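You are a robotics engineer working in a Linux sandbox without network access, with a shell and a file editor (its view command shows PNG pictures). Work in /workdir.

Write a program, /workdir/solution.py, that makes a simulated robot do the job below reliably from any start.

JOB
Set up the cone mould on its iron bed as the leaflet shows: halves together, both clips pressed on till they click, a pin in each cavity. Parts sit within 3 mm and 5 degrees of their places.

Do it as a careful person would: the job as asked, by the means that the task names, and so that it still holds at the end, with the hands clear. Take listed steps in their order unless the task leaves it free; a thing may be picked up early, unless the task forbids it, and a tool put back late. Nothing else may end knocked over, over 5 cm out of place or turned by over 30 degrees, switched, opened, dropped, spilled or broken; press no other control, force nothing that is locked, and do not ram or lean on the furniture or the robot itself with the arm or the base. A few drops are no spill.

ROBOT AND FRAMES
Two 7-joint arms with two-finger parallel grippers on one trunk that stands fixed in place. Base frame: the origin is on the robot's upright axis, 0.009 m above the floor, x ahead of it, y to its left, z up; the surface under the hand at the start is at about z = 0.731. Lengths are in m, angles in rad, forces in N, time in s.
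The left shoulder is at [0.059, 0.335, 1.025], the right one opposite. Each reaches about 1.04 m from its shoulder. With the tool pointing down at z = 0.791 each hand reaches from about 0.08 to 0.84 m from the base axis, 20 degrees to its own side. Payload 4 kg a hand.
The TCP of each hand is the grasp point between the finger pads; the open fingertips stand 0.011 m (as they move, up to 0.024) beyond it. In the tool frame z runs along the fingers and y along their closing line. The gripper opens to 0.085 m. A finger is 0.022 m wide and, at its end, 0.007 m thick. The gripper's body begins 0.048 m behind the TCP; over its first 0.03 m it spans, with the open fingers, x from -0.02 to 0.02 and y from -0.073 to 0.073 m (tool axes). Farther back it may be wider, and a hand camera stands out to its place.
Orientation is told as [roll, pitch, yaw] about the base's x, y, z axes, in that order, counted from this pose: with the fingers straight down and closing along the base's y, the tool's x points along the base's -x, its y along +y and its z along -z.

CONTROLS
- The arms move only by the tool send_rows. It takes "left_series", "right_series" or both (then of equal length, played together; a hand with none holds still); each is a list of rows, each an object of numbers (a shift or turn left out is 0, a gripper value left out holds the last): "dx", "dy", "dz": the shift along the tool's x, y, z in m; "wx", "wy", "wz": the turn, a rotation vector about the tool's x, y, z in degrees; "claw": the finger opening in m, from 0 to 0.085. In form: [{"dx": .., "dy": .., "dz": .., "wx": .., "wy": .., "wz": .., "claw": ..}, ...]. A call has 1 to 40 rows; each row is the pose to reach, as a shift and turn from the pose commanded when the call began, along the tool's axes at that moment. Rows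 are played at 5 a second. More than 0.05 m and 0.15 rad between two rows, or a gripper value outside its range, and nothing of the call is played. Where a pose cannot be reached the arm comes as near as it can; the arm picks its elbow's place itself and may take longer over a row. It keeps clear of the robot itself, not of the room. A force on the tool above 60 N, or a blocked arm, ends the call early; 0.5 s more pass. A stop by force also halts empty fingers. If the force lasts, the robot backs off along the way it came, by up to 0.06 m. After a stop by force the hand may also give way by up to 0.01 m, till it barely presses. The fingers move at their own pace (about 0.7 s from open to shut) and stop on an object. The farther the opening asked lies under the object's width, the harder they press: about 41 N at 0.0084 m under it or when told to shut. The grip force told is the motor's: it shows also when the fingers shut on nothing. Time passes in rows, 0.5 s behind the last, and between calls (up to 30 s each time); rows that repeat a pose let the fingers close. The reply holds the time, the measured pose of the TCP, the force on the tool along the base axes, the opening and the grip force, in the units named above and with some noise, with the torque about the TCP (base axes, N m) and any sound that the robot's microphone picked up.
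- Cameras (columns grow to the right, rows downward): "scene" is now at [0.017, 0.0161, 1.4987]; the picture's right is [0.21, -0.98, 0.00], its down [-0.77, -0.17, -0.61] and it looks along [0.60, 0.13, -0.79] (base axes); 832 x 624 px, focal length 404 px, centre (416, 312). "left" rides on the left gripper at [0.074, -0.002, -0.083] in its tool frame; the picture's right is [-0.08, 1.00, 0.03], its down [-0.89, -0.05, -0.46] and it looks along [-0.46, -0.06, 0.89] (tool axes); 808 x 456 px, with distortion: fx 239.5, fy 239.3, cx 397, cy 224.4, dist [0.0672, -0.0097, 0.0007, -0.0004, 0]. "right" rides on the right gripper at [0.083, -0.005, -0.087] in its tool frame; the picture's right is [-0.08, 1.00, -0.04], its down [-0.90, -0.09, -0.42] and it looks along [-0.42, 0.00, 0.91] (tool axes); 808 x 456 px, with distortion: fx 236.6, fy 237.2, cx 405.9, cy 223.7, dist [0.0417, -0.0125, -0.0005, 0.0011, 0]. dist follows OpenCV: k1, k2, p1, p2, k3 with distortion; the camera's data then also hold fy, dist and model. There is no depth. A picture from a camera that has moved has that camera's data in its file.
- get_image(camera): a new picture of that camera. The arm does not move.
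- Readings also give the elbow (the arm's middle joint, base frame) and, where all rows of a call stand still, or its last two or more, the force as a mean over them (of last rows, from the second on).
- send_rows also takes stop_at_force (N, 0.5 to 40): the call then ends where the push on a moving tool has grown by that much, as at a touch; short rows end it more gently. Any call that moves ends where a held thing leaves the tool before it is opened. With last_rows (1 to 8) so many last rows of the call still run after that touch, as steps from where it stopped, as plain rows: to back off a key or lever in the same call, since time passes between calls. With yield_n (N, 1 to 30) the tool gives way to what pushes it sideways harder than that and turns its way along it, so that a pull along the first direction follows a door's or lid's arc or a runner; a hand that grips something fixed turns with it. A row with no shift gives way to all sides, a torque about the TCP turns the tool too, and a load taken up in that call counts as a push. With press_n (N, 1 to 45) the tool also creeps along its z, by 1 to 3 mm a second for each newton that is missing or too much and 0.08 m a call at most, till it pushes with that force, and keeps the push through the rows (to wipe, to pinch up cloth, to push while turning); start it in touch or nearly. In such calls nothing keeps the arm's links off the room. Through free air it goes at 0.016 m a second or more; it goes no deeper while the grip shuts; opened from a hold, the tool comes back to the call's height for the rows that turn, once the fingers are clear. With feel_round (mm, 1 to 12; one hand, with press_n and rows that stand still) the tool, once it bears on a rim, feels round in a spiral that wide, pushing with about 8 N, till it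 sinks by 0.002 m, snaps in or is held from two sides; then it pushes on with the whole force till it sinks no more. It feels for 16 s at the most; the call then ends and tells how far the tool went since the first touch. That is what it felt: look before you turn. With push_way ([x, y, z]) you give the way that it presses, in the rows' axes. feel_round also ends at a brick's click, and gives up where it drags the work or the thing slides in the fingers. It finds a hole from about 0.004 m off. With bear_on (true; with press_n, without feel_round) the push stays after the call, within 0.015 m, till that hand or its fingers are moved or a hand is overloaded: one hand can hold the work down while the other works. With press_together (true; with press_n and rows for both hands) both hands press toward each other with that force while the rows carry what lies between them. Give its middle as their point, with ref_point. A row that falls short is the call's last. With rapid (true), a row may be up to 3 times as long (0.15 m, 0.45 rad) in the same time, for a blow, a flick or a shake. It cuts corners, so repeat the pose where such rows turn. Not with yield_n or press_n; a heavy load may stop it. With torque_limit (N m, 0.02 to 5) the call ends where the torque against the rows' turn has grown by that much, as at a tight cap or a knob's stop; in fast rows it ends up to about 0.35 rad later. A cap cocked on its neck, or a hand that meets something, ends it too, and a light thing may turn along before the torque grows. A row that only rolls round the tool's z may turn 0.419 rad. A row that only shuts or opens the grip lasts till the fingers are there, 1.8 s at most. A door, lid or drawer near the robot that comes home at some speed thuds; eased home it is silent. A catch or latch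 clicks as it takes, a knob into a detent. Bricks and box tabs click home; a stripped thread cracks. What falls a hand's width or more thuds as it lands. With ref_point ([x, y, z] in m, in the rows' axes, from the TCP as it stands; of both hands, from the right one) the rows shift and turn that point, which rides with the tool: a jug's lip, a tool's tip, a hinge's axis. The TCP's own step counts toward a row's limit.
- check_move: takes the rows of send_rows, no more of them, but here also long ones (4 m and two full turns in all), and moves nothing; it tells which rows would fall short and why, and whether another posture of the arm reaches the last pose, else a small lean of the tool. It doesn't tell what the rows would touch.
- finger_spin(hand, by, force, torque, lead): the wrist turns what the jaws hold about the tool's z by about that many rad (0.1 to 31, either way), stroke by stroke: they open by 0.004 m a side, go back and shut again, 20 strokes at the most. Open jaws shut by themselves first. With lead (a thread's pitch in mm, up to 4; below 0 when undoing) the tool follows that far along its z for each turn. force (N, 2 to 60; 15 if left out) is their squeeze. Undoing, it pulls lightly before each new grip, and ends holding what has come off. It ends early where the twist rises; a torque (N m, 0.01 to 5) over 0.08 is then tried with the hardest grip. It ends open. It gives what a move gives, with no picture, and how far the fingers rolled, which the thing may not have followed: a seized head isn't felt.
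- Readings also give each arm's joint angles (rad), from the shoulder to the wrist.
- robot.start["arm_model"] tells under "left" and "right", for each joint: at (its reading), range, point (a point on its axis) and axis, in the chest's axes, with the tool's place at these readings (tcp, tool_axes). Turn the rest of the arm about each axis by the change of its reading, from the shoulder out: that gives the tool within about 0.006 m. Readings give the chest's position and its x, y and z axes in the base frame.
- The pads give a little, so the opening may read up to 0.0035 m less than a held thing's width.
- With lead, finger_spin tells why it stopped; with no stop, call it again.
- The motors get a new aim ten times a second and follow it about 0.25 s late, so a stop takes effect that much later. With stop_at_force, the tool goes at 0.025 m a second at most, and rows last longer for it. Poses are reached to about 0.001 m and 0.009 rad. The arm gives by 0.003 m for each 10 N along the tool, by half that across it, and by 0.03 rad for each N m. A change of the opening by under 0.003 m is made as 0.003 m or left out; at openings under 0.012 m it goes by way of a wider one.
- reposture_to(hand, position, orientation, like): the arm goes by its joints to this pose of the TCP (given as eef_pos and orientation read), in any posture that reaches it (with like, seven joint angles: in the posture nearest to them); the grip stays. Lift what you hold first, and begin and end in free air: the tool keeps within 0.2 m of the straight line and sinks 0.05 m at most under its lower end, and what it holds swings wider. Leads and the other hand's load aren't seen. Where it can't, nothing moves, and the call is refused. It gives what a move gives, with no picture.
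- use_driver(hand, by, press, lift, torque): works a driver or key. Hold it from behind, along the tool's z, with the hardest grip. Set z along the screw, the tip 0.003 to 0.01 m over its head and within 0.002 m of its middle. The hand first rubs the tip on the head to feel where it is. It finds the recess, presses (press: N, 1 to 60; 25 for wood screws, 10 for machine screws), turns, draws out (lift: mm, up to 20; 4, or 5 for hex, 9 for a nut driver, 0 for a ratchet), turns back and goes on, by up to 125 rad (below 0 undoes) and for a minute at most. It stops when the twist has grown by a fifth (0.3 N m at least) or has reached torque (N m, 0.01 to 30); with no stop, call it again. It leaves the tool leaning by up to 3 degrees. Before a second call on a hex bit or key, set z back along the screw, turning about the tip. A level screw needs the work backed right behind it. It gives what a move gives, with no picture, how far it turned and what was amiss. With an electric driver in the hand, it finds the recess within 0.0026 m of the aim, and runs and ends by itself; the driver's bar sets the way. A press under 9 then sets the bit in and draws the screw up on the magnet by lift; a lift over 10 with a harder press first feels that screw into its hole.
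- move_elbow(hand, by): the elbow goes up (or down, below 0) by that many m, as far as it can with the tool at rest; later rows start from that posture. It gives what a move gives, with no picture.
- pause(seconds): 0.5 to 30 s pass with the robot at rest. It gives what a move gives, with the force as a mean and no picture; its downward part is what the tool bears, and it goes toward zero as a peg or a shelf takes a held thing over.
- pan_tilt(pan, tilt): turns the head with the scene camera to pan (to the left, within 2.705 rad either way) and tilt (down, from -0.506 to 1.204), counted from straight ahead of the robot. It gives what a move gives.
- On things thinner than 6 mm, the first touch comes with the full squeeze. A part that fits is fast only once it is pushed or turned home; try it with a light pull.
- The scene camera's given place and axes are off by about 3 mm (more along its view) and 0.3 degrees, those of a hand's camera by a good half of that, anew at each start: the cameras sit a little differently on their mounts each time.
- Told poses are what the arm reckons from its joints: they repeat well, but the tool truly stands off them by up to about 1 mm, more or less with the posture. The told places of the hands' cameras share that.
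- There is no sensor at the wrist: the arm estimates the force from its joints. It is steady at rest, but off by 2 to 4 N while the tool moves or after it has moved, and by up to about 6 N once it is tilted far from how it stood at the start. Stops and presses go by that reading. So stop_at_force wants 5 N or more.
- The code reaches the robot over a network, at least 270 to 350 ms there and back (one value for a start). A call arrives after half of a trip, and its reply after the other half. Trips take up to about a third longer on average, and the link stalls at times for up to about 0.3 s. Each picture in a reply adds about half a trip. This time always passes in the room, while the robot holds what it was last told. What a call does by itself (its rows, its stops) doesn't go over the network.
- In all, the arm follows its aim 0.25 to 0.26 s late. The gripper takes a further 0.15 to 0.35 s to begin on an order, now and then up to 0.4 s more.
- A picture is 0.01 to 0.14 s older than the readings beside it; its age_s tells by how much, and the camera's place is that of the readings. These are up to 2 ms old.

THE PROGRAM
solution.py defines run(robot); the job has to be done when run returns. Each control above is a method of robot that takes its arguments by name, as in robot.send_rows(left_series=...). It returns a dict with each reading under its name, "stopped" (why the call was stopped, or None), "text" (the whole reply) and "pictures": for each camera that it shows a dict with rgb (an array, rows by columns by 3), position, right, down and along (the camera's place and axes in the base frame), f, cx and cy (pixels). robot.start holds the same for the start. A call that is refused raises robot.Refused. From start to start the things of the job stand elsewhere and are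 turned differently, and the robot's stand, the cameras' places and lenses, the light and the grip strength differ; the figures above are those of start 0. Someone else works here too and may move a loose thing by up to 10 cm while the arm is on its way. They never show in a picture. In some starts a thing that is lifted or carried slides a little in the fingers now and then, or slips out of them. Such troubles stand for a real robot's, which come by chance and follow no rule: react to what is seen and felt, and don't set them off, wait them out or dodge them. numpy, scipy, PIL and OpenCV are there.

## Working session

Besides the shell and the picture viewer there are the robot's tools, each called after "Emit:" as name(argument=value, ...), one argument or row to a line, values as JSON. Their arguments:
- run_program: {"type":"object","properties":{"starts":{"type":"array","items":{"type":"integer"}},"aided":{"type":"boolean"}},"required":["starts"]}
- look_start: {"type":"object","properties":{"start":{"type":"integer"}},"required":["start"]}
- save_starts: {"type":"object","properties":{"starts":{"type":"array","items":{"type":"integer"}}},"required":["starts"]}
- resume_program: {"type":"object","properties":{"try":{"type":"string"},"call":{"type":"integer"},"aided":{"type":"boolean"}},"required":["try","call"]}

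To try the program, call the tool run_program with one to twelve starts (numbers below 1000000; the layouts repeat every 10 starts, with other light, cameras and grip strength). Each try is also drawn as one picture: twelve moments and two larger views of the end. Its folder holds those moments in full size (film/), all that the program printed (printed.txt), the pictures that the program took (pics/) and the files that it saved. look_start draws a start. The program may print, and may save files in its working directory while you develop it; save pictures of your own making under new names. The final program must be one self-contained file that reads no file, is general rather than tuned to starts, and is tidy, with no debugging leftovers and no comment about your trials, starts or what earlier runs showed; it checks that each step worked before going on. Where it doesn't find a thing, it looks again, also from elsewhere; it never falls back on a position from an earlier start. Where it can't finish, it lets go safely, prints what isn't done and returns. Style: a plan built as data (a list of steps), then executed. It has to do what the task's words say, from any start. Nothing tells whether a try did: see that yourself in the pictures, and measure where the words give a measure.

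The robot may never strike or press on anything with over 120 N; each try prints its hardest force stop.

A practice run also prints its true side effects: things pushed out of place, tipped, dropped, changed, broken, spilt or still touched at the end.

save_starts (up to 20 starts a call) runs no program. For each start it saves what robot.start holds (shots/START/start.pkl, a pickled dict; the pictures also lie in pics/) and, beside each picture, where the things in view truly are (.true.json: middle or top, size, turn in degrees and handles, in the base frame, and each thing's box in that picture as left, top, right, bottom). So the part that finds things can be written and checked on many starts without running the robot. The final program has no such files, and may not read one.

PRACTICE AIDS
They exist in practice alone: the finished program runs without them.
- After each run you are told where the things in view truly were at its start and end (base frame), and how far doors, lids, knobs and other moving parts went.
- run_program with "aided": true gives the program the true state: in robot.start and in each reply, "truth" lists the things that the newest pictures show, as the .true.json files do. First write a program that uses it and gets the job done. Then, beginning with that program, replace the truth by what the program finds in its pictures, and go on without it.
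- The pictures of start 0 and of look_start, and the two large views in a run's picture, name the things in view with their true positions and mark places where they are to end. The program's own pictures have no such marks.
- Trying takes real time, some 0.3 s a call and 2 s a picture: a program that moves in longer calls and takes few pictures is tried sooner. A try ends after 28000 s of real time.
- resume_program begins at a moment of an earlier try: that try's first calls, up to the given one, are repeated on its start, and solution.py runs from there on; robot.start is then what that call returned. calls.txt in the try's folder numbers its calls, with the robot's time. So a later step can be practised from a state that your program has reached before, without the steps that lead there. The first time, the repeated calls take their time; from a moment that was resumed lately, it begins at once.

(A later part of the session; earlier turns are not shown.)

```bash
cd /workdir && wc -l src/*.py && cat src/50_space.py
```

```text
   115 src/00_head.py
   203 src/10_shapes.py
   246 src/20_vision.py
   197 src/30_arm.py
   370 src/40_bench.py
   222 src/50_space.py
   190 src/60_grips.py
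   392 src/70_fitter.py
   304 src/80_job.py
  2239 total
# ---------------------------------------------------------------------------------------------
# Free space and ways through it
# ---------------------------------------------------------------------------------------------

def box_skin(low, high, spacing):
    axes = [np.linspace(a, b, int((b - a) / spacing) + 2) for a, b in zip(low, high)]
    points = np.stack(np.meshgrid(*axes), -1).reshape(-1, 3)
    return points[((points == low) | (points == high)).any(1)]


def finger_points(opening):
    return np.vstack([box_skin(*hand_boxes(opening)[i], 4 * MM) for i in (0, 1, 5, 6)])


def palm_points(opening):
    return np.vstack([box_skin(*corners, 13 * MM) for corners in np.delete(hand_boxes(opening), (0, 1, 5, 6), 0)])


class Space:
    """Distances to the things on the bench, each taken as solid down to the bench, and to the walls."""

    LEVELS = np.r_[0:90:2, 90:420:15] * MM

    def __init__(self, bench, things):
        self.bench = bench
        self.to_map = shift(-bench.left, -bench.front) @ inverse(bench.bed.pose)
        self.extent = np.array([bench.right + 0.25 - bench.left, bench.back - bench.front])
        heights = np.zeros((self.extent / MM).astype(int), np.float32)
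        for thing in things:
            for piece in thing.shape.pieces:
                self.draw(heights, apply(self.to_map @ thing.pose, piece))
        clutter = np.zeros_like(heights)
        spots = apply(self.to_map, bench.clutter)
        clutter[self.cells(spots, heights.shape)] = spots[:, 2]
        heights = np.maximum(heights, cv2.dilate(clutter, np.ones((5, 5), np.uint8)))
        self.gaps = np.empty((len(self.LEVELS), *heights.shape), np.uint8)
        below = np.full(heights.shape, 255, np.uint8)
        for i, (z, rise) in enumerate(zip(self.LEVELS, np.diff(self.LEVELS, prepend=0))):
            beside = cv2.distanceTransform((heights <= z).astype(np.uint8), cv2.DIST_L2, 5)
            self.gaps[i] = below = np.minimum(cv2.convertScaleAbs(np.minimum(beside, 200), alpha=2),
                                              cv2.add(below, round(2 * rise / MM)))

    @staticmethod
    def cells(points, shape):
        return tuple(np.clip(np.rint(points[..., i] / MM).astype(int), 0, shape[i] - 1) for i in (0, 1))

    def draw(self, heights, corners):
        rows, columns = (slice(cells.min(), cells.max() + 1) for cells in self.cells(corners, heights.shape))
        spots = np.moveaxis(np.mgrid[rows, columns], 0, -1) * MM
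        faces = np.unique(ConvexHull(corners).equations.round(7), axis=0)
        up = np.where(np.abs(faces[:, 2]) < 1e-6, 1e-6, faces[:, 2])
        crossings = (0.3 * MM - spots @ faces[:, :2].T - faces[:, 3]) / up
        top, bottom = crossings[..., up > 0].min(-1), crossings[..., up < 0].max(-1)
        heights[rows, columns] = np.maximum(heights[rows, columns], np.where(top >= bottom, top, 0))

    def gap(self, points):
        """Distance from each point to the nearest thing or wall; the bench top does not count."""
        points = apply(self.to_map, points)
        layer = np.clip(np.searchsorted(self.LEVELS, points[..., 2]) - 1, 0, None)
        things = (self.gaps[(layer, *self.cells(points, self.gaps.shape[1:]))] - 1.0) * (MM / 2)
        things += np.maximum(points[..., 2] - self.LEVELS[-1], 0)
        return np.minimum(things, np.minimum(points[..., 0], self.extent[1] - points[..., 1]) - 0.008)

    def least_gap(self, poses, points):
        batches = np.array_split(poses, len(poses) // 200 + 1)
        return np.concatenate([self.gap(apply_each(batch, points)).min(1) for batch in batches])

    def least_height(self, poses, points):
        return (poses[:, 2, :3] @ points.T).min(1) + poses[:, 2, 3] - self.bench.z


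def other_hand(hand):
    return HANDS[1 - HANDS.index(hand)]


def tool_pose(x, y, z, yaw, tilt):
    """At yaw 180 the camera is on the far side; tilt swings the fingers toward the camera's side."""
    return shift(x, y, z) @ turn(Z, yaw) @ turn(Y, tilt) @ DOWN


PARKED = {"left": tool_pose(0.33, 0.31, 1.08, 150, 10), "right": tool_pose(0.33, -0.42, 1.08, -150, 10)}


def shortfall(value, wanted):
    """0 where the value is as large as wanted, rising to 1 where it is zero."""
    return np.maximum(1 - value / wanted, 0) ** 2


class Pilot:
    """Chooses postures and takes the arms from one to the next without touching anything."""

    STYLES = np.array(list(itertools.product((-45, -20, 0, 20, 45), (1, -1))))

    def __init__(self, body):
        self.body = body
        self.parked = {hand: body.arms[hand].postures(PARKED[hand][None], np.array([5]), np.array([1]))[0][0]
                       for hand in HANDS}

    def bulk_points(self, hand, opening):
        return np.vstack([palm_points(opening), box_skin(*self.body.camera_box(hand), 15 * MM)])

    def arm_gap(self, hand, joints, space, others):
        """Least distance of the links from the room, the head's post and the other arm in the posture others."""
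        centres, radii = self.body.arms[hand].balls(joints)
        post = norm(centres[..., :2]) - 0.09
        gaps = np.minimum(np.minimum(space.gap(centres), centres[..., 2] - space.bench.z), post)
        other = self.body.arms[other_hand(hand)]
        balls, sizes = other.balls([others])
        gripper = apply(other.forward([others])[0][0], [(0.02, 0, -0.06)])
        apart = norm(centres[:, :, None] - np.vstack([balls[0], gripper])) - np.r_[sizes, 0.11]
        return (np.minimum(gaps, apart.min(-1)) - radii).min(1)

    def stances(self, hand, poses, rise, space):
        """For each pose and each style of posture, its cost and the posture at rise above that pose."""
        arm, count = self.body.arms[hand], len(self.STYLES)
        swivel, bend = np.tile(self.STYLES, (len(poses), 1)).T
        poses = np.repeat(poses, count, axis=0)
        costs, raised = np.full(len(poses), np.inf), np.zeros((len(poses), 7))
        if len(poses):
            low, fine = arm.postures(poses, swivel, bend)
            fine &= arm.room(low) > 0.12
            if fine.any():
                low = low[fine]
                high, reached = arm.settle(low, shift(z=rise) @ poses[fine])
                room = np.minimum(arm.room(low), arm.room(high))
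                gap = np.minimum(*(self.arm_gap(hand, q, space, self.parked[other_hand(hand)]) for q in (low, high)))
                drift = np.abs(high - low).max(1)
                cost = (3 * shortfall(room, 0.5) + 3 * shortfall(gap, 0.06) + shortfall(np.abs(low[:, 5]), 0.5)
                        + drift + 0.3 * (swivel[fine] / 45) ** 2)
                costs[fine] = np.where(reached & (room > 0.12) & (gap > 0.012) & (drift < 0.7), cost, np.inf)
                raised[fine] = high
        return costs.reshape(-1, count), raised.reshape(-1, count, 7)

    def way_gaps(self, hand, joints, space, points):
        """For each posture of a way, how far arm, hand and load stay from everything."""
        poses = self.body.arms[hand].forward(joints)[0]
        return np.min([space.least_gap(poses, points), space.least_height(poses, points) - 0.04,
                       self.arm_gap(hand, joints, space, self.body.joints(other_hand(hand)))], axis=0)

    def way(self, hand, start, goal, space, points):
        """A free way from one posture to another, with the gap that it keeps at every step, or None.

        The joints turn evenly while the TCP keeps to a straight line, to its own arc, or to a bow."""
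        arm = self.body.arms[hand]
        ends = arm.forward([start, goal])[0][:, :3, 3]
        count = int(max(8, np.abs(goal - start).max() / 0.1, norm(ends[1] - ends[0]) / 0.025))
        first, last = np.minimum(self.way_gaps(hand, np.array([start, goal]), space, points) - 3 * MM, 0.015)
        open_air = np.array([0.5, 0.4 * arm.shoulder[1], 0]) - ends.mean(0) * (1, 1, 0)
        bows = ((0, 0), (0.03, 0), (0.07, 0), (0.05, 0.5), (0.13, 0), (0.13, 0.6), (0.22, 0.3), (0.22, 1))
        for (rise, pull), straightness in itertools.product(bows, ((1, 1, 1), (0, 0, 1), (0, 0, 0))):
            share = np.linspace(0, 1, count + int(rise / 0.012) + 1)[:, None]
            joints = start + share * (goal - start)
            poses = arm.forward(joints)[0]
            poses[:, :3, 3] += (ends[0] + share * (ends[1] - ends[0]) - poses[:, :3, 3]) * straightness
            poses[:, :3, 3] += (1 - np.abs(2 * share - 1) ** 3) * (rise * Z + pull * open_air)
            joints, reached = arm.settle(joints, poses, 6)
            wanted = np.interp(share[:, 0], (0, 0.3, 0.7, 1), (first, 0.015, 0.015, last))
            if reached.all() and self.passable(hand, joints, space, points, wanted):
                return joints, poses, wanted
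        return None

    def route(self, hand, goal, space, points):
        """Ways that lead from where the arm is to a posture, if need be by a stop in open air."""
        start, arm = self.body.joints(hand), self.body.arms[hand]
        direct = self.way(hand, start, goal, space, points)
        if direct:
            return [direct]
        stops = (start + goal + self.parked[hand]) / 3 + np.random.default_rng(0).normal(0, 0.4, (200, 7))
        stops = stops[(arm.room(stops) > 0.2) & (self.way_gaps(hand, stops, space, points) > 0.04)]
        for stop in sorted(stops, key=lambda q: norm(q - start) + norm(q - goal))[:6] + [self.parked[hand]]:
            there = self.way(hand, start, stop, space, points)
            onward = there and self.way(hand, stop, goal, space, points)
            if onward:
                return [there, onward]
        raise NoWay(f"the {hand} arm has no free way")

    def passable(self, hand, joints, space, points, wanted):
        room = self.body.arms[hand].room(joints)
        return (room.min() >= min(0.04, room[0] - 0.01) and np.abs(np.diff(joints, axis=0)).max() < 0.35
                and (self.way_gaps(hand, joints, space, points) >= wanted).all())

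    def travel(self, hand, goal, space, load=np.zeros((0, 3))):
        """Take the arm to a posture. load is the points of what it holds, in the tool frame."""
        body, arm = self.body, self.body.arms[hand]
        points = np.vstack([finger_points(body.opening(hand))[::3], self.bulk_points(hand, body.opening(hand)), load])
        for joints, poses, wanted in self.route(hand, goal, space, points):
            followed = [body.joints(hand)]
            for pose in poses[1:]:
                followed.append(arm.settle(followed[-1][None], pose[None], 3)[0][0])
            followed = np.array(followed)
            astray = np.abs(followed[-1] - joints[-1]).max()
            if (astray < 0.8 and self.passable(hand, followed, space, points, wanted)
                    and self.passable(hand, np.linspace(followed[-1], joints[-1], 5), space, points, wanted[-1])):
                stopped = body.glide(hand, *poses[1:], stride=0.04) or (astray > 0.15 and body.swing(hand, joints[-1]))
            else:
                stopped = self.swing_along(hand, joints, space, points, wanted)
            if stopped:
                raise Setback(f"the {hand} arm was stopped on its way: {stopped}")

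    def swing_along(self, hand, joints, space, points, wanted):
        """Follow a way by the joints, in as few stretches as keep close to it and as the robot accepts."""
        arm, here, longest = self.body.arms[hand], 0, len(joints)
        poses = arm.forward(joints)[0]
        while here < len(joints) - 1:
            for there in range(min(here + longest, len(joints) - 1), here, -1):
                stretch = np.linspace(joints[here], joints[there], there - here + 1)
                close = norm((arm.forward(stretch)[0] - poses[here:there + 1])[:, :3, 3]).max() < 0.04
                if close and self.passable(hand, stretch, space, points, wanted[here:there + 1]):
                    break
            try:
                stopped = self.body.swing(hand, joints[there])
            except NoWay:
                if there > here + 1:
                    longest = (there - here) // 2
                    continue
                stopped = self.body.glide(hand, poses[there], dwell=0)
            if stopped:
                return stopped
            here, longest = there, 2 * longest
        return None
```

```bash
cd /workdir && cat src/70_fitter.py
```

```text
# ---------------------------------------------------------------------------------------------
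# Looking around and handling parts
# ---------------------------------------------------------------------------------------------

@dataclass(frozen=True)
class Seat:
    """Where a part belongs on the bed, in mm for a kit of nominal size, and the yaws that it may have."""
    part: str
    place: tuple
    yaws: tuple

    def poses(self, bench):
        """The poses that are right for the part; clips and pins go by where the mould was last seen."""
        place = np.multiply(self.place, bench.size * MM)
        if "half" not in self.part and PALE in bench.mounted:
            place[:2] += PALE.misfit(bench.mounted[PALE], bench)[0][:2]
        return np.array([bench.bed.pose @ frame(place) @ turn(Z, yaw) for yaw in self.yaws])

    def filled(self, bench):
        return Thing(bench.kinds[self.part], self.poses(bench)[0], resting=False)

    def misfit(self, thing, bench):
        """How far a thing is from this seat along the bed's axes, and by how many degrees it is turned."""
        poses = self.poses(bench)
        axes = [2] if self.part == "pin" else [0, 1, 2]
        turned = min(max(angle(pose[:3, i], thing.pose[:3, i]) for i in axes) for pose in poses)
        return (thing.pose[:3, 3] - poses[0][:3, 3]) @ bench.bed.pose[:3, :3], turned


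PARTING = 0.3
DARK = Seat("dark half", (0, PARTING + HALF_THICK / 2, PLATE), (0,))
PALE = Seat("pale half", (0, PARTING - HALF_THICK / 2, PLATE), (180,))
CLIPS = [Seat("clip", (x, PARTING, PLATE + HALF_HEIGHT), (0, 180)) for x in CLIP_SEATS]
PINS = [Seat("pin", (x, PARTING, PLATE + HALF_HEIGHT), tuple(range(0, 360, 15))) for x in CAVITIES]
SEATS = [DARK, PALE, *CLIPS, *PINS]

# How far from its seat a part can still be brought home without being lifted: shifts, then turns in rad.
SLACK = {"dark half": np.array([5 * MM, 55 * MM, 1 * MM, 0.01, 0.01, 0.15]),
         "pale half": np.array([5 * MM, 25 * MM, 1 * MM, 0.01, 0.01, 0.15]),
         "clip": np.array([12 * MM, 3 * MM, 8 * MM, 0.03, 0.15, 0.05]),
         "pin": np.array([7 * MM, 7 * MM, 5 * MM, 0.17, 0.17, 0.001])}

LOOKOUTS = {"left": [(0.45, 0.28), (0.74, 0.30), (0.68, 0.03)], "right": [(0.48, -0.38), (0.72, -0.25), (0.42, -0.06)]}
ASIDES = [(0, 0), (0.04, -0.07), (-0.04, -0.03), (0.06, -0.02), (0, -0.11)]
WIDER_SEARCH = 0.6
TOUCH = 8.0
AWKWARD = 4.0


def apart(a, b):
    """Distance and degrees between two poses."""
    step = inverse(a) @ b
    return np.array([norm(step[:3, 3]), np.degrees(norm(rotvec(step[:3, :3])))])


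def cheapest(transfers):
    return min(filter(None, transfers), key=lambda transfer: transfer.cost, default=None)


class Fitter:
    """Keeps track of the bench and moves parts about on it, with one hand at a time."""

    def __init__(self, robot):
        self.body = Body(robot)
        self.pilot = Pilot(self.body)
        self.bench, self.hand, self.clear_height = None, HANDS[0], 0.0
        self.transfer, self.load, self.width = None, None, 0.0
        self.asides, self.failed_grips = itertools.cycle(ASIDES), []
        self.has_room, self.fast, self.since_touch = False, set(), set()

    @property
    def tool(self):
        return self.body.pose(self.hand)

    def space(self, *without):
        return Space(self.bench, self.bench.things(*without))

    # Looking

    def look(self):
        return self.bench.tint(self.body.look(self.hand))

    def overview(self):
        """Pictures of the whole bench, each time from somewhat other places. Begins and ends parked."""
        views, aside = [self.body.look("scene")], next(self.asides)
        for hand, spots in LOOKOUTS.items():
            for x, y in np.add(spots, aside):
                self.body.glide(hand, tool_pose(x, y, 1.04, 180, 25), stride=0.045, opening=WIDE_OPEN)
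                views.append(self.body.look(hand))
            self.body.glide(hand, PARKED[hand], stride=0.045)
        return views

    def survey(self):
        """Find the fixed things, correct the cameras' mounts on the way, and find the parts."""
        body = self.body
        for hand in HANDS:
            body.swing(hand, self.pilot.parked[hand])
        views = self.overview()
        for hand in HANDS:
            body.fixes[hand] = camera_fix([view for view in views if view.camera == hand], body.mounts[hand])
        for view in views:
            view.pose = view.told @ body.fixes[view.camera]
        pose, size, quality = find_bed(views, bench_height(views))
        if quality < GOOD_ENOUGH:
            raise Setback("the bed is not to be seen")
        pivots = {hand: inverse(body.mounts[hand])[:3, 3] for hand in HANDS} | {"scene": np.zeros(3)}
        pose, size, swivels = agree_on_bed(views, pose, size, pivots)
        body.fixes = {camera: body.fixes[camera] @ swivel for camera, swivel in swivels.items()}
        bench = self.bench = Bench(pose, size)
        for view in views:
            view.pose = view.told @ body.fixes[view.camera]
        bench.find_bounds(views[0])
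        bench.fixed.append(find_leaflet([bench.tint(view) for view in views], pose))
        bench.fixed += bench.find(bench.kinds["rack"], 1, [bench.tint(view) for view in views], bench.fixed)
        self.take_stock(views)

    def take_stock(self, views):
        """Find the parts for all seats that are still empty."""
        bench = self.bench
        bench.loose, wanted = [], [seat.part for seat in SEATS if seat not in bench.mounted]
        names = [name for name in wanted if "half" in name]
        halves = bench.find(bench.kinds["pale half"], len(names), views, bench.things()) if names else []
        halves.sort(key=lambda half: bench.lightness(half, views))
        bench.loose = [replace(half, kind=bench.kinds[name]) for half, name in zip(halves[::-1], names[::-1])]
        for name in ("clip", "pin"):
            if name in wanted:
                bench.loose += bench.find(bench.kinds[name], wanted.count(name), views, bench.things())
        if len(bench.loose) < len(wanted):
            bench.right = WIDER_SEARCH
        bench.find_clutter(views)

    def track(self, thing, views):
        """The thing as these views show it, near where it was last seen."""
        span = thing.shape.radius / 2
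        spans = (span, span, 0, 0, 0, 0.4) if thing.resting else (span, span, 2 * MM, 0.1, 0.1, 0.4)
        leeway = RESTING if thing.resting else FREE * (1, 1, 0.3, 0.6, 0.6, 1)
        seen = hunt(thing, Evidence(views, self.bench.things(thing), wary=False), spans, leeway, expected=True)
        return replace(seen, pose=unspun(seen.pose, thing.pose)) if thing.kind.name == "pin" else seen

    def inspect(self, seat, views):
        """See whether a part is at its seat or just short of it, and note where exactly."""
        bench, slack = self.bench, SLACK[seat.part]
        guess = bench.mounted.pop(seat, seat.filled(bench))
        evidence = Evidence(views, bench.things(), wary=False)
        seen = hunt(guess, evidence, slack, np.minimum(slack / 2, FREE), bench.bed.pose[:3, :3], expected=True)
        off, turned = seat.misfit(seen, bench)
        print("inspect", seat.part, "q%.2f" % seen.quality, (off / MM).round(1), "%.1f" % turned)  # DEV
        near = (np.abs(off) < slack[:3] + 3 * MM).all() and off[1] < 0.01 and turned < np.degrees(slack[3:].max()) + 2
        if near and seen.quality > CONVINCING + 0.05 * (seat.part == "clip"):
            bench.mounted[seat] = seen

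    # Moving

    def park(self, hand):
        if np.abs(self.body.joints(hand) - self.pilot.parked[hand]).max() > 0.3:
            self.pilot.travel(hand, self.pilot.parked[hand], self.space())

    def go_above(self, hand, joints):
        """Bring a hand to a posture, with the other one out of the way."""
        self.park(other_hand(hand))
        self.hand, self.clear_height = hand, 0.0
        load = apply(self.load.pose, self.load.shape.skin[::3]) if self.load else np.zeros((0, 3))
        self.pilot.travel(hand, joints, self.space(), load)
        self.clear_height = self.tool[2, 3]
        if not self.load and self.body.opening(hand) < WIDE_OPEN - 4 * MM:
            self.body.jaws(hand, WIDE_OPEN)

    def reach(self, tools, opening, *touched):
        """Bring an empty hand above the handiest of the tool poses, earlier ones first, and return that pose."""
        tools, space, options = np.array(tools), self.space(*touched), []
        for hand in HANDS:
            costs, joints = approaches(self.pilot, hand, tools, np.full(len(tools), opening), space)
            costs += 0.4 * np.abs(joints - self.body.joints(hand)).max(-1) + np.linspace(0, 2, len(tools))[:, None]
            best = np.unravel_index(costs.argmin(), costs.shape)
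            options.append((costs[best], hand, joints[best], tools[best[0]]))
        cost, hand, joints, tool = min(options, key=lambda option: option[0])
        if not np.isfinite(cost):
            raise NoWay("neither hand can get there")
        self.go_above(hand, joints)
        return tool

    def move(self, *goals, **options):
        stopped = self.body.glide(self.hand, *goals, **options)
        if stopped:
            raise Setback(f"the hand was stopped: {stopped}")

    def feel(self, goal, force=TOUCH, **options):
        """Move slowly toward a pose until something is touched; tells whether that happened."""
        self.since_touch.clear()
        stopped = self.body.glide(self.hand, goal, stop_at_force=force, **options)
        if self.load and not self.holds():
            raise Setback(f"the {self.load.kind.name} slipped out of the fingers")
        return bool(stopped)

    def line_up(self, goal, **options):
        """Move to a pose in free air. Returns the correction that further aims on this line need."""
        self.move(goal, **options)
        if (apart(goal, self.tool) > (4 * MM, 3)).any():
            raise Setback("the hand fell short of its aim")
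        return goal @ inverse(self.tool)

    def lift(self):
        """Go straight up to the height at which the hand came."""
        for _ in range(3):
            rise = self.clear_height - self.tool[2, 3]
            if rise > 4 * MM:
                self.move(shift(z=rise) @ self.body.aims[self.hand], stride=0.015)

    # Handling

    def holds(self):
        return abs(self.body.opening(self.hand) - self.width) < min(3 * MM, self.width / 2)

    def confirm(self, thing, tool):
        """Look at a thing from just above, and return where a tool pose given in its frame now is."""
        seen = self.track(thing, [self.look()])
        print("seen", thing.kind.name, "q%.2f" % seen.quality, (apart(seen.pose @ tool, thing.pose @ tool) / (MM, 1)).round(1))  # DEV
        if seen.quality < GOOD_ENOUGH or (apart(seen.pose @ tool, thing.pose @ tool) > (7 * MM, 10)).any():
            raise Setback(f"the {thing.kind.name} is no longer where it was")
        return seen.pose @ tool

    def pick_up(self, transfer):
        thing, grip = transfer.thing, transfer.grip
        self.transfer = transfer
        self.go_above(transfer.hand, transfer.above_thing)
        goal = self.confirm(thing, grip.tool)
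        lag = self.line_up(shift(z=0.035) @ goal, opening=grip.opening, stride=0.01, dwell=3)
        self.move(lag @ goal, stop_at_force=TOUCH)
        self.width = self.body.jaws(self.hand, grip.site.width - 0.011)
        if abs(self.width - grip.site.width) > min(3 * MM, 0.7 * grip.site.width):
            self.body.jaws(self.hand, grip.opening)
            raise Setback(f"the jaws missed the {thing.kind.name}")
        self.bench.loose.remove(thing)
        self.load = Thing(thing.kind, grip.held, resting=False)
        self.lift()

    def check_load(self, view):
        """See whether the load has slid in the fingers, and if it clearly has, where to."""
        tool = self.tool
        fingers = Shape([box(*corners.T / MM) for corners in hand_boxes(self.width + 3 * MM)[:10]])
        view.open[4:-4, 4:-4] = 1
        evidence = Evidence([view], [Thing(Kind("fingers", fingers), tool)])
        guess, leeway = replace(self.load, pose=tool @ self.load.pose), np.array([MM, 0.5 * MM, MM, 0.01, 0.02, 0.01])
        still = refine(guess, evidence, leeway * 0.7, tool[:3, :3], (3, 2.5, 2))
        slid = max((polish(guess, evidence, leeway * (far, 1, far, 1, 2 * far, 1), tool[:3, :3]) for far in (4, 10)),
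                   key=lambda thing: thing.quality)
        print("load", *("q%.2f %s %.1f" % (t.quality, ((t.place - guess.place) @ tool[:3, :3] / MM).round(1), apart(guess.pose, t.pose)[1]) for t in (still, slid)))  # DEV
        if slid.quality > still.quality + 0.15:
            self.load = replace(slid, pose=inverse(tool) @ slid.pose)

    def carry(self, transfer):
        """Pick a thing up and hold it above its goal."""
        print("CARRY", describe(transfer))  # DEV
        self.pick_up(transfer)
        self.go_above(transfer.hand, transfer.above_goal)
        self.check_load(self.look())

    def holding_at(self, pose):
        return pose @ inverse(self.load.pose)

    def lower(self, goal, start=0.03):
        """Set the load down on a pose from a height above it. Returns how far above it it came to rest."""
        lag = self.line_up(self.holding_at(shift(z=start) @ goal), stride=0.01)
        if not self.feel(lag @ self.holding_at(shift(z=3 * MM) @ goal)):
            self.feel(lag @ self.holding_at(shift(z=-MM) @ goal), stride=MM)
        return (self.tool @ self.load.pose - goal)[2, 3]

    def let_go(self, wider=5 * MM):
        """Open the jaws a little, lift them clear, and return the thing as it was left."""
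        left = replace(self.load, pose=self.tool @ self.load.pose)
        self.body.jaws(self.hand, self.width + wider)
        self.load = self.transfer = None
        self.lift()
        self.body.jaws(self.hand, WIDE_OPEN)
        return left

    def option(self, thing, goals=None, obstacles=()):
        """The way to mount a thing at one of the goals or, with no goals, to move it to a handier place."""
        space = Space(self.bench, [*self.bench.things(thing), *obstacles])
        choices = [grip for grip in grips(thing, space) if grip.site.mounts or goals is None]
        for grip in choices:
            grip.cost += 2 * sum((apart(thing.pose @ grip.tool, failed) < (0.012, 25)).all() for failed in self.failed_grips)
        if goals is not None:
            return best_transfer(self.pilot, thing, choices, goals, np.zeros(len(goals)), space)
        best = best_transfer(self.pilot, thing, choices, *handy_places(thing, space), space)
        return best if best and (apart(thing.pose, best.goal) > (0.015, 15)).any() else None

    def note_loose(self, expected):
        """See where a thing that was just moved has come to rest."""
        seen = self.track(expected, [self.look()])
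        print("left q%.2f" % seen.quality, (apart(seen.pose, expected.pose) / (MM, 1)).round(1))  # DEV
        if seen.quality < GOOD_ENOUGH:
            raise Setback(f"the {seen.kind.name} did not stay where it was put")
        self.bench.loose.append(seen)

    def shift_aside(self, transfer):
        self.carry(transfer)
        self.lower(transfer.goal)
        self.let_go(0.015)
        self.note_loose(Thing(transfer.thing.kind, transfer.goal))

    def way_out(self, pin):
        """Which way (1 or -1) a pin has to roll to come where it can be gripped; 0 if neither helps."""
        space, ways = self.space(pin), [1, -1]
        for length in np.arange(1, 8) * 0.012:
            ways = [way for way in ways if space.least_gap(rolled(pin, way * length).pose[None], pin.shape.skin)[0] > 0
                    or not pin.resting]
            for way in ways:
                if self.option(rolled(pin, way * length)):
                    return way
        return 0

    def roll(self, pin, way):
        """Roll a pin a short way with the shut fingertips on its collar."""
        print("ROLL", pin.place, way)  # DEV
        ahead = unit(rolled(pin, way * MM).place - pin.place)
        crest = pin.place + Z * (PIN_COLLAR / 2 * self.bench.size * MM + fingertip(0))
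        tool = self.reach([tool_pose(*(crest - behind * MM * ahead), heading(ahead) + yaw, 0)
                           for behind in (6, 0, -3) for yaw in (0, 180, 25, 205, -25, 155)], 0, pin)
        length = (crest - tool[:3, 3]) @ ahead + 8 * MM
        tool = self.confirm(pin, inverse(pin.pose) @ tool)
        lag = self.line_up(shift(z=0.012) @ tool, opening=0, stride=0.01, dwell=3)
        self.feel(lag @ shift(z=-4 * MM) @ tool, 5, stride=1.5 * MM)
        self.feel(frame(2 * length * ahead - MM * Z) @ self.body.aims[self.hand], 15, stride=3 * MM)
        self.lift()
        self.body.jaws(self.hand, WIDE_OPEN)
        self.bench.loose.remove(pin)
        self.note_loose(rolled(pin, way * length))

    def free_up(self, things):
        """Do something about things that no hand can take: move a neighbour away, or roll one out."""
        neighbours = [other for other in self.bench.loose
                      if other not in things and min(other.depth(thing.place) for thing in things) < 0.07]
        clearing = cheapest(self.option(other) for other in neighbours)
        if clearing:
            return self.shift_aside(clearing)
        for thing in things:
            way = thing.kind.name == "pin" and abs(thing.pose[2, 2]) < 0.6 and self.way_out(thing)
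            if way:
                return self.roll(thing, way)
        raise Setback(f"neither hand can take the {things[0].kind.name} as it lies")

    def fetch(self, part, goals):
        """Hold a part above one of the goals and return that goal. What lies awkwardly is moved first."""
        detour = None
        for _ in range(8):
            things = [thing for thing in self.bench.loose if thing.kind.name == part]
            if not things:
                raise Setback(f"no loose {part} is to be seen")
            things = [thing for thing in things if not thing.resting] or things
            direct = cheapest(self.option(thing, goals) for thing in things)
            awkward = not direct or (direct.cost > AWKWARD and not detour)
            detour = cheapest(self.option(thing) for thing in things) if awkward else None
            if direct and (not detour or direct.cost < detour.cost + 2):
                self.carry(direct)
                return direct.goal
            if detour:
                self.shift_aside(detour)
            else:
                self.free_up(things)
        raise Setback(f"the {part} does not come to lie where it can be taken")

    def stand_back(self):
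        """Put back what the hand still holds, and take both hands out of the way."""
        if self.transfer:
            self.failed_grips.append(self.transfer.thing.pose @ self.transfer.grip.tool)
        if self.load and self.holds():
            try:
                self.lift()
                self.go_above(self.hand, self.transfer.above_thing)
                self.lower(self.transfer.thing.pose)
            except Setback:
                if self.holds():
                    self.body.glide(self.hand, shift(z=self.bench.z - self.tool[2, 3]) @ self.body.aims[self.hand], stop_at_force=TOUCH)
                    self.clear_height = self.tool[2, 3] + HOVER
            self.let_go(0.01)
        self.load = self.transfer = None
        self.lift()
        for hand in (self.hand, other_hand(self.hand)):
            self.park(hand)

    def look_again(self, *seats):
        """Look at the whole bench anew: at the mounted parts, at seats like these, and for the loose parts."""
        views = [self.bench.tint(view) for view in self.overview()]
        self.bench.loose = []
        for seat in SEATS:
            if seat in self.bench.mounted or any(other and other.part == seat.part for other in seats):
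                self.inspect(seat, views)
        self.take_stock(views)
        self.has_room = PALE in self.bench.mounted
```

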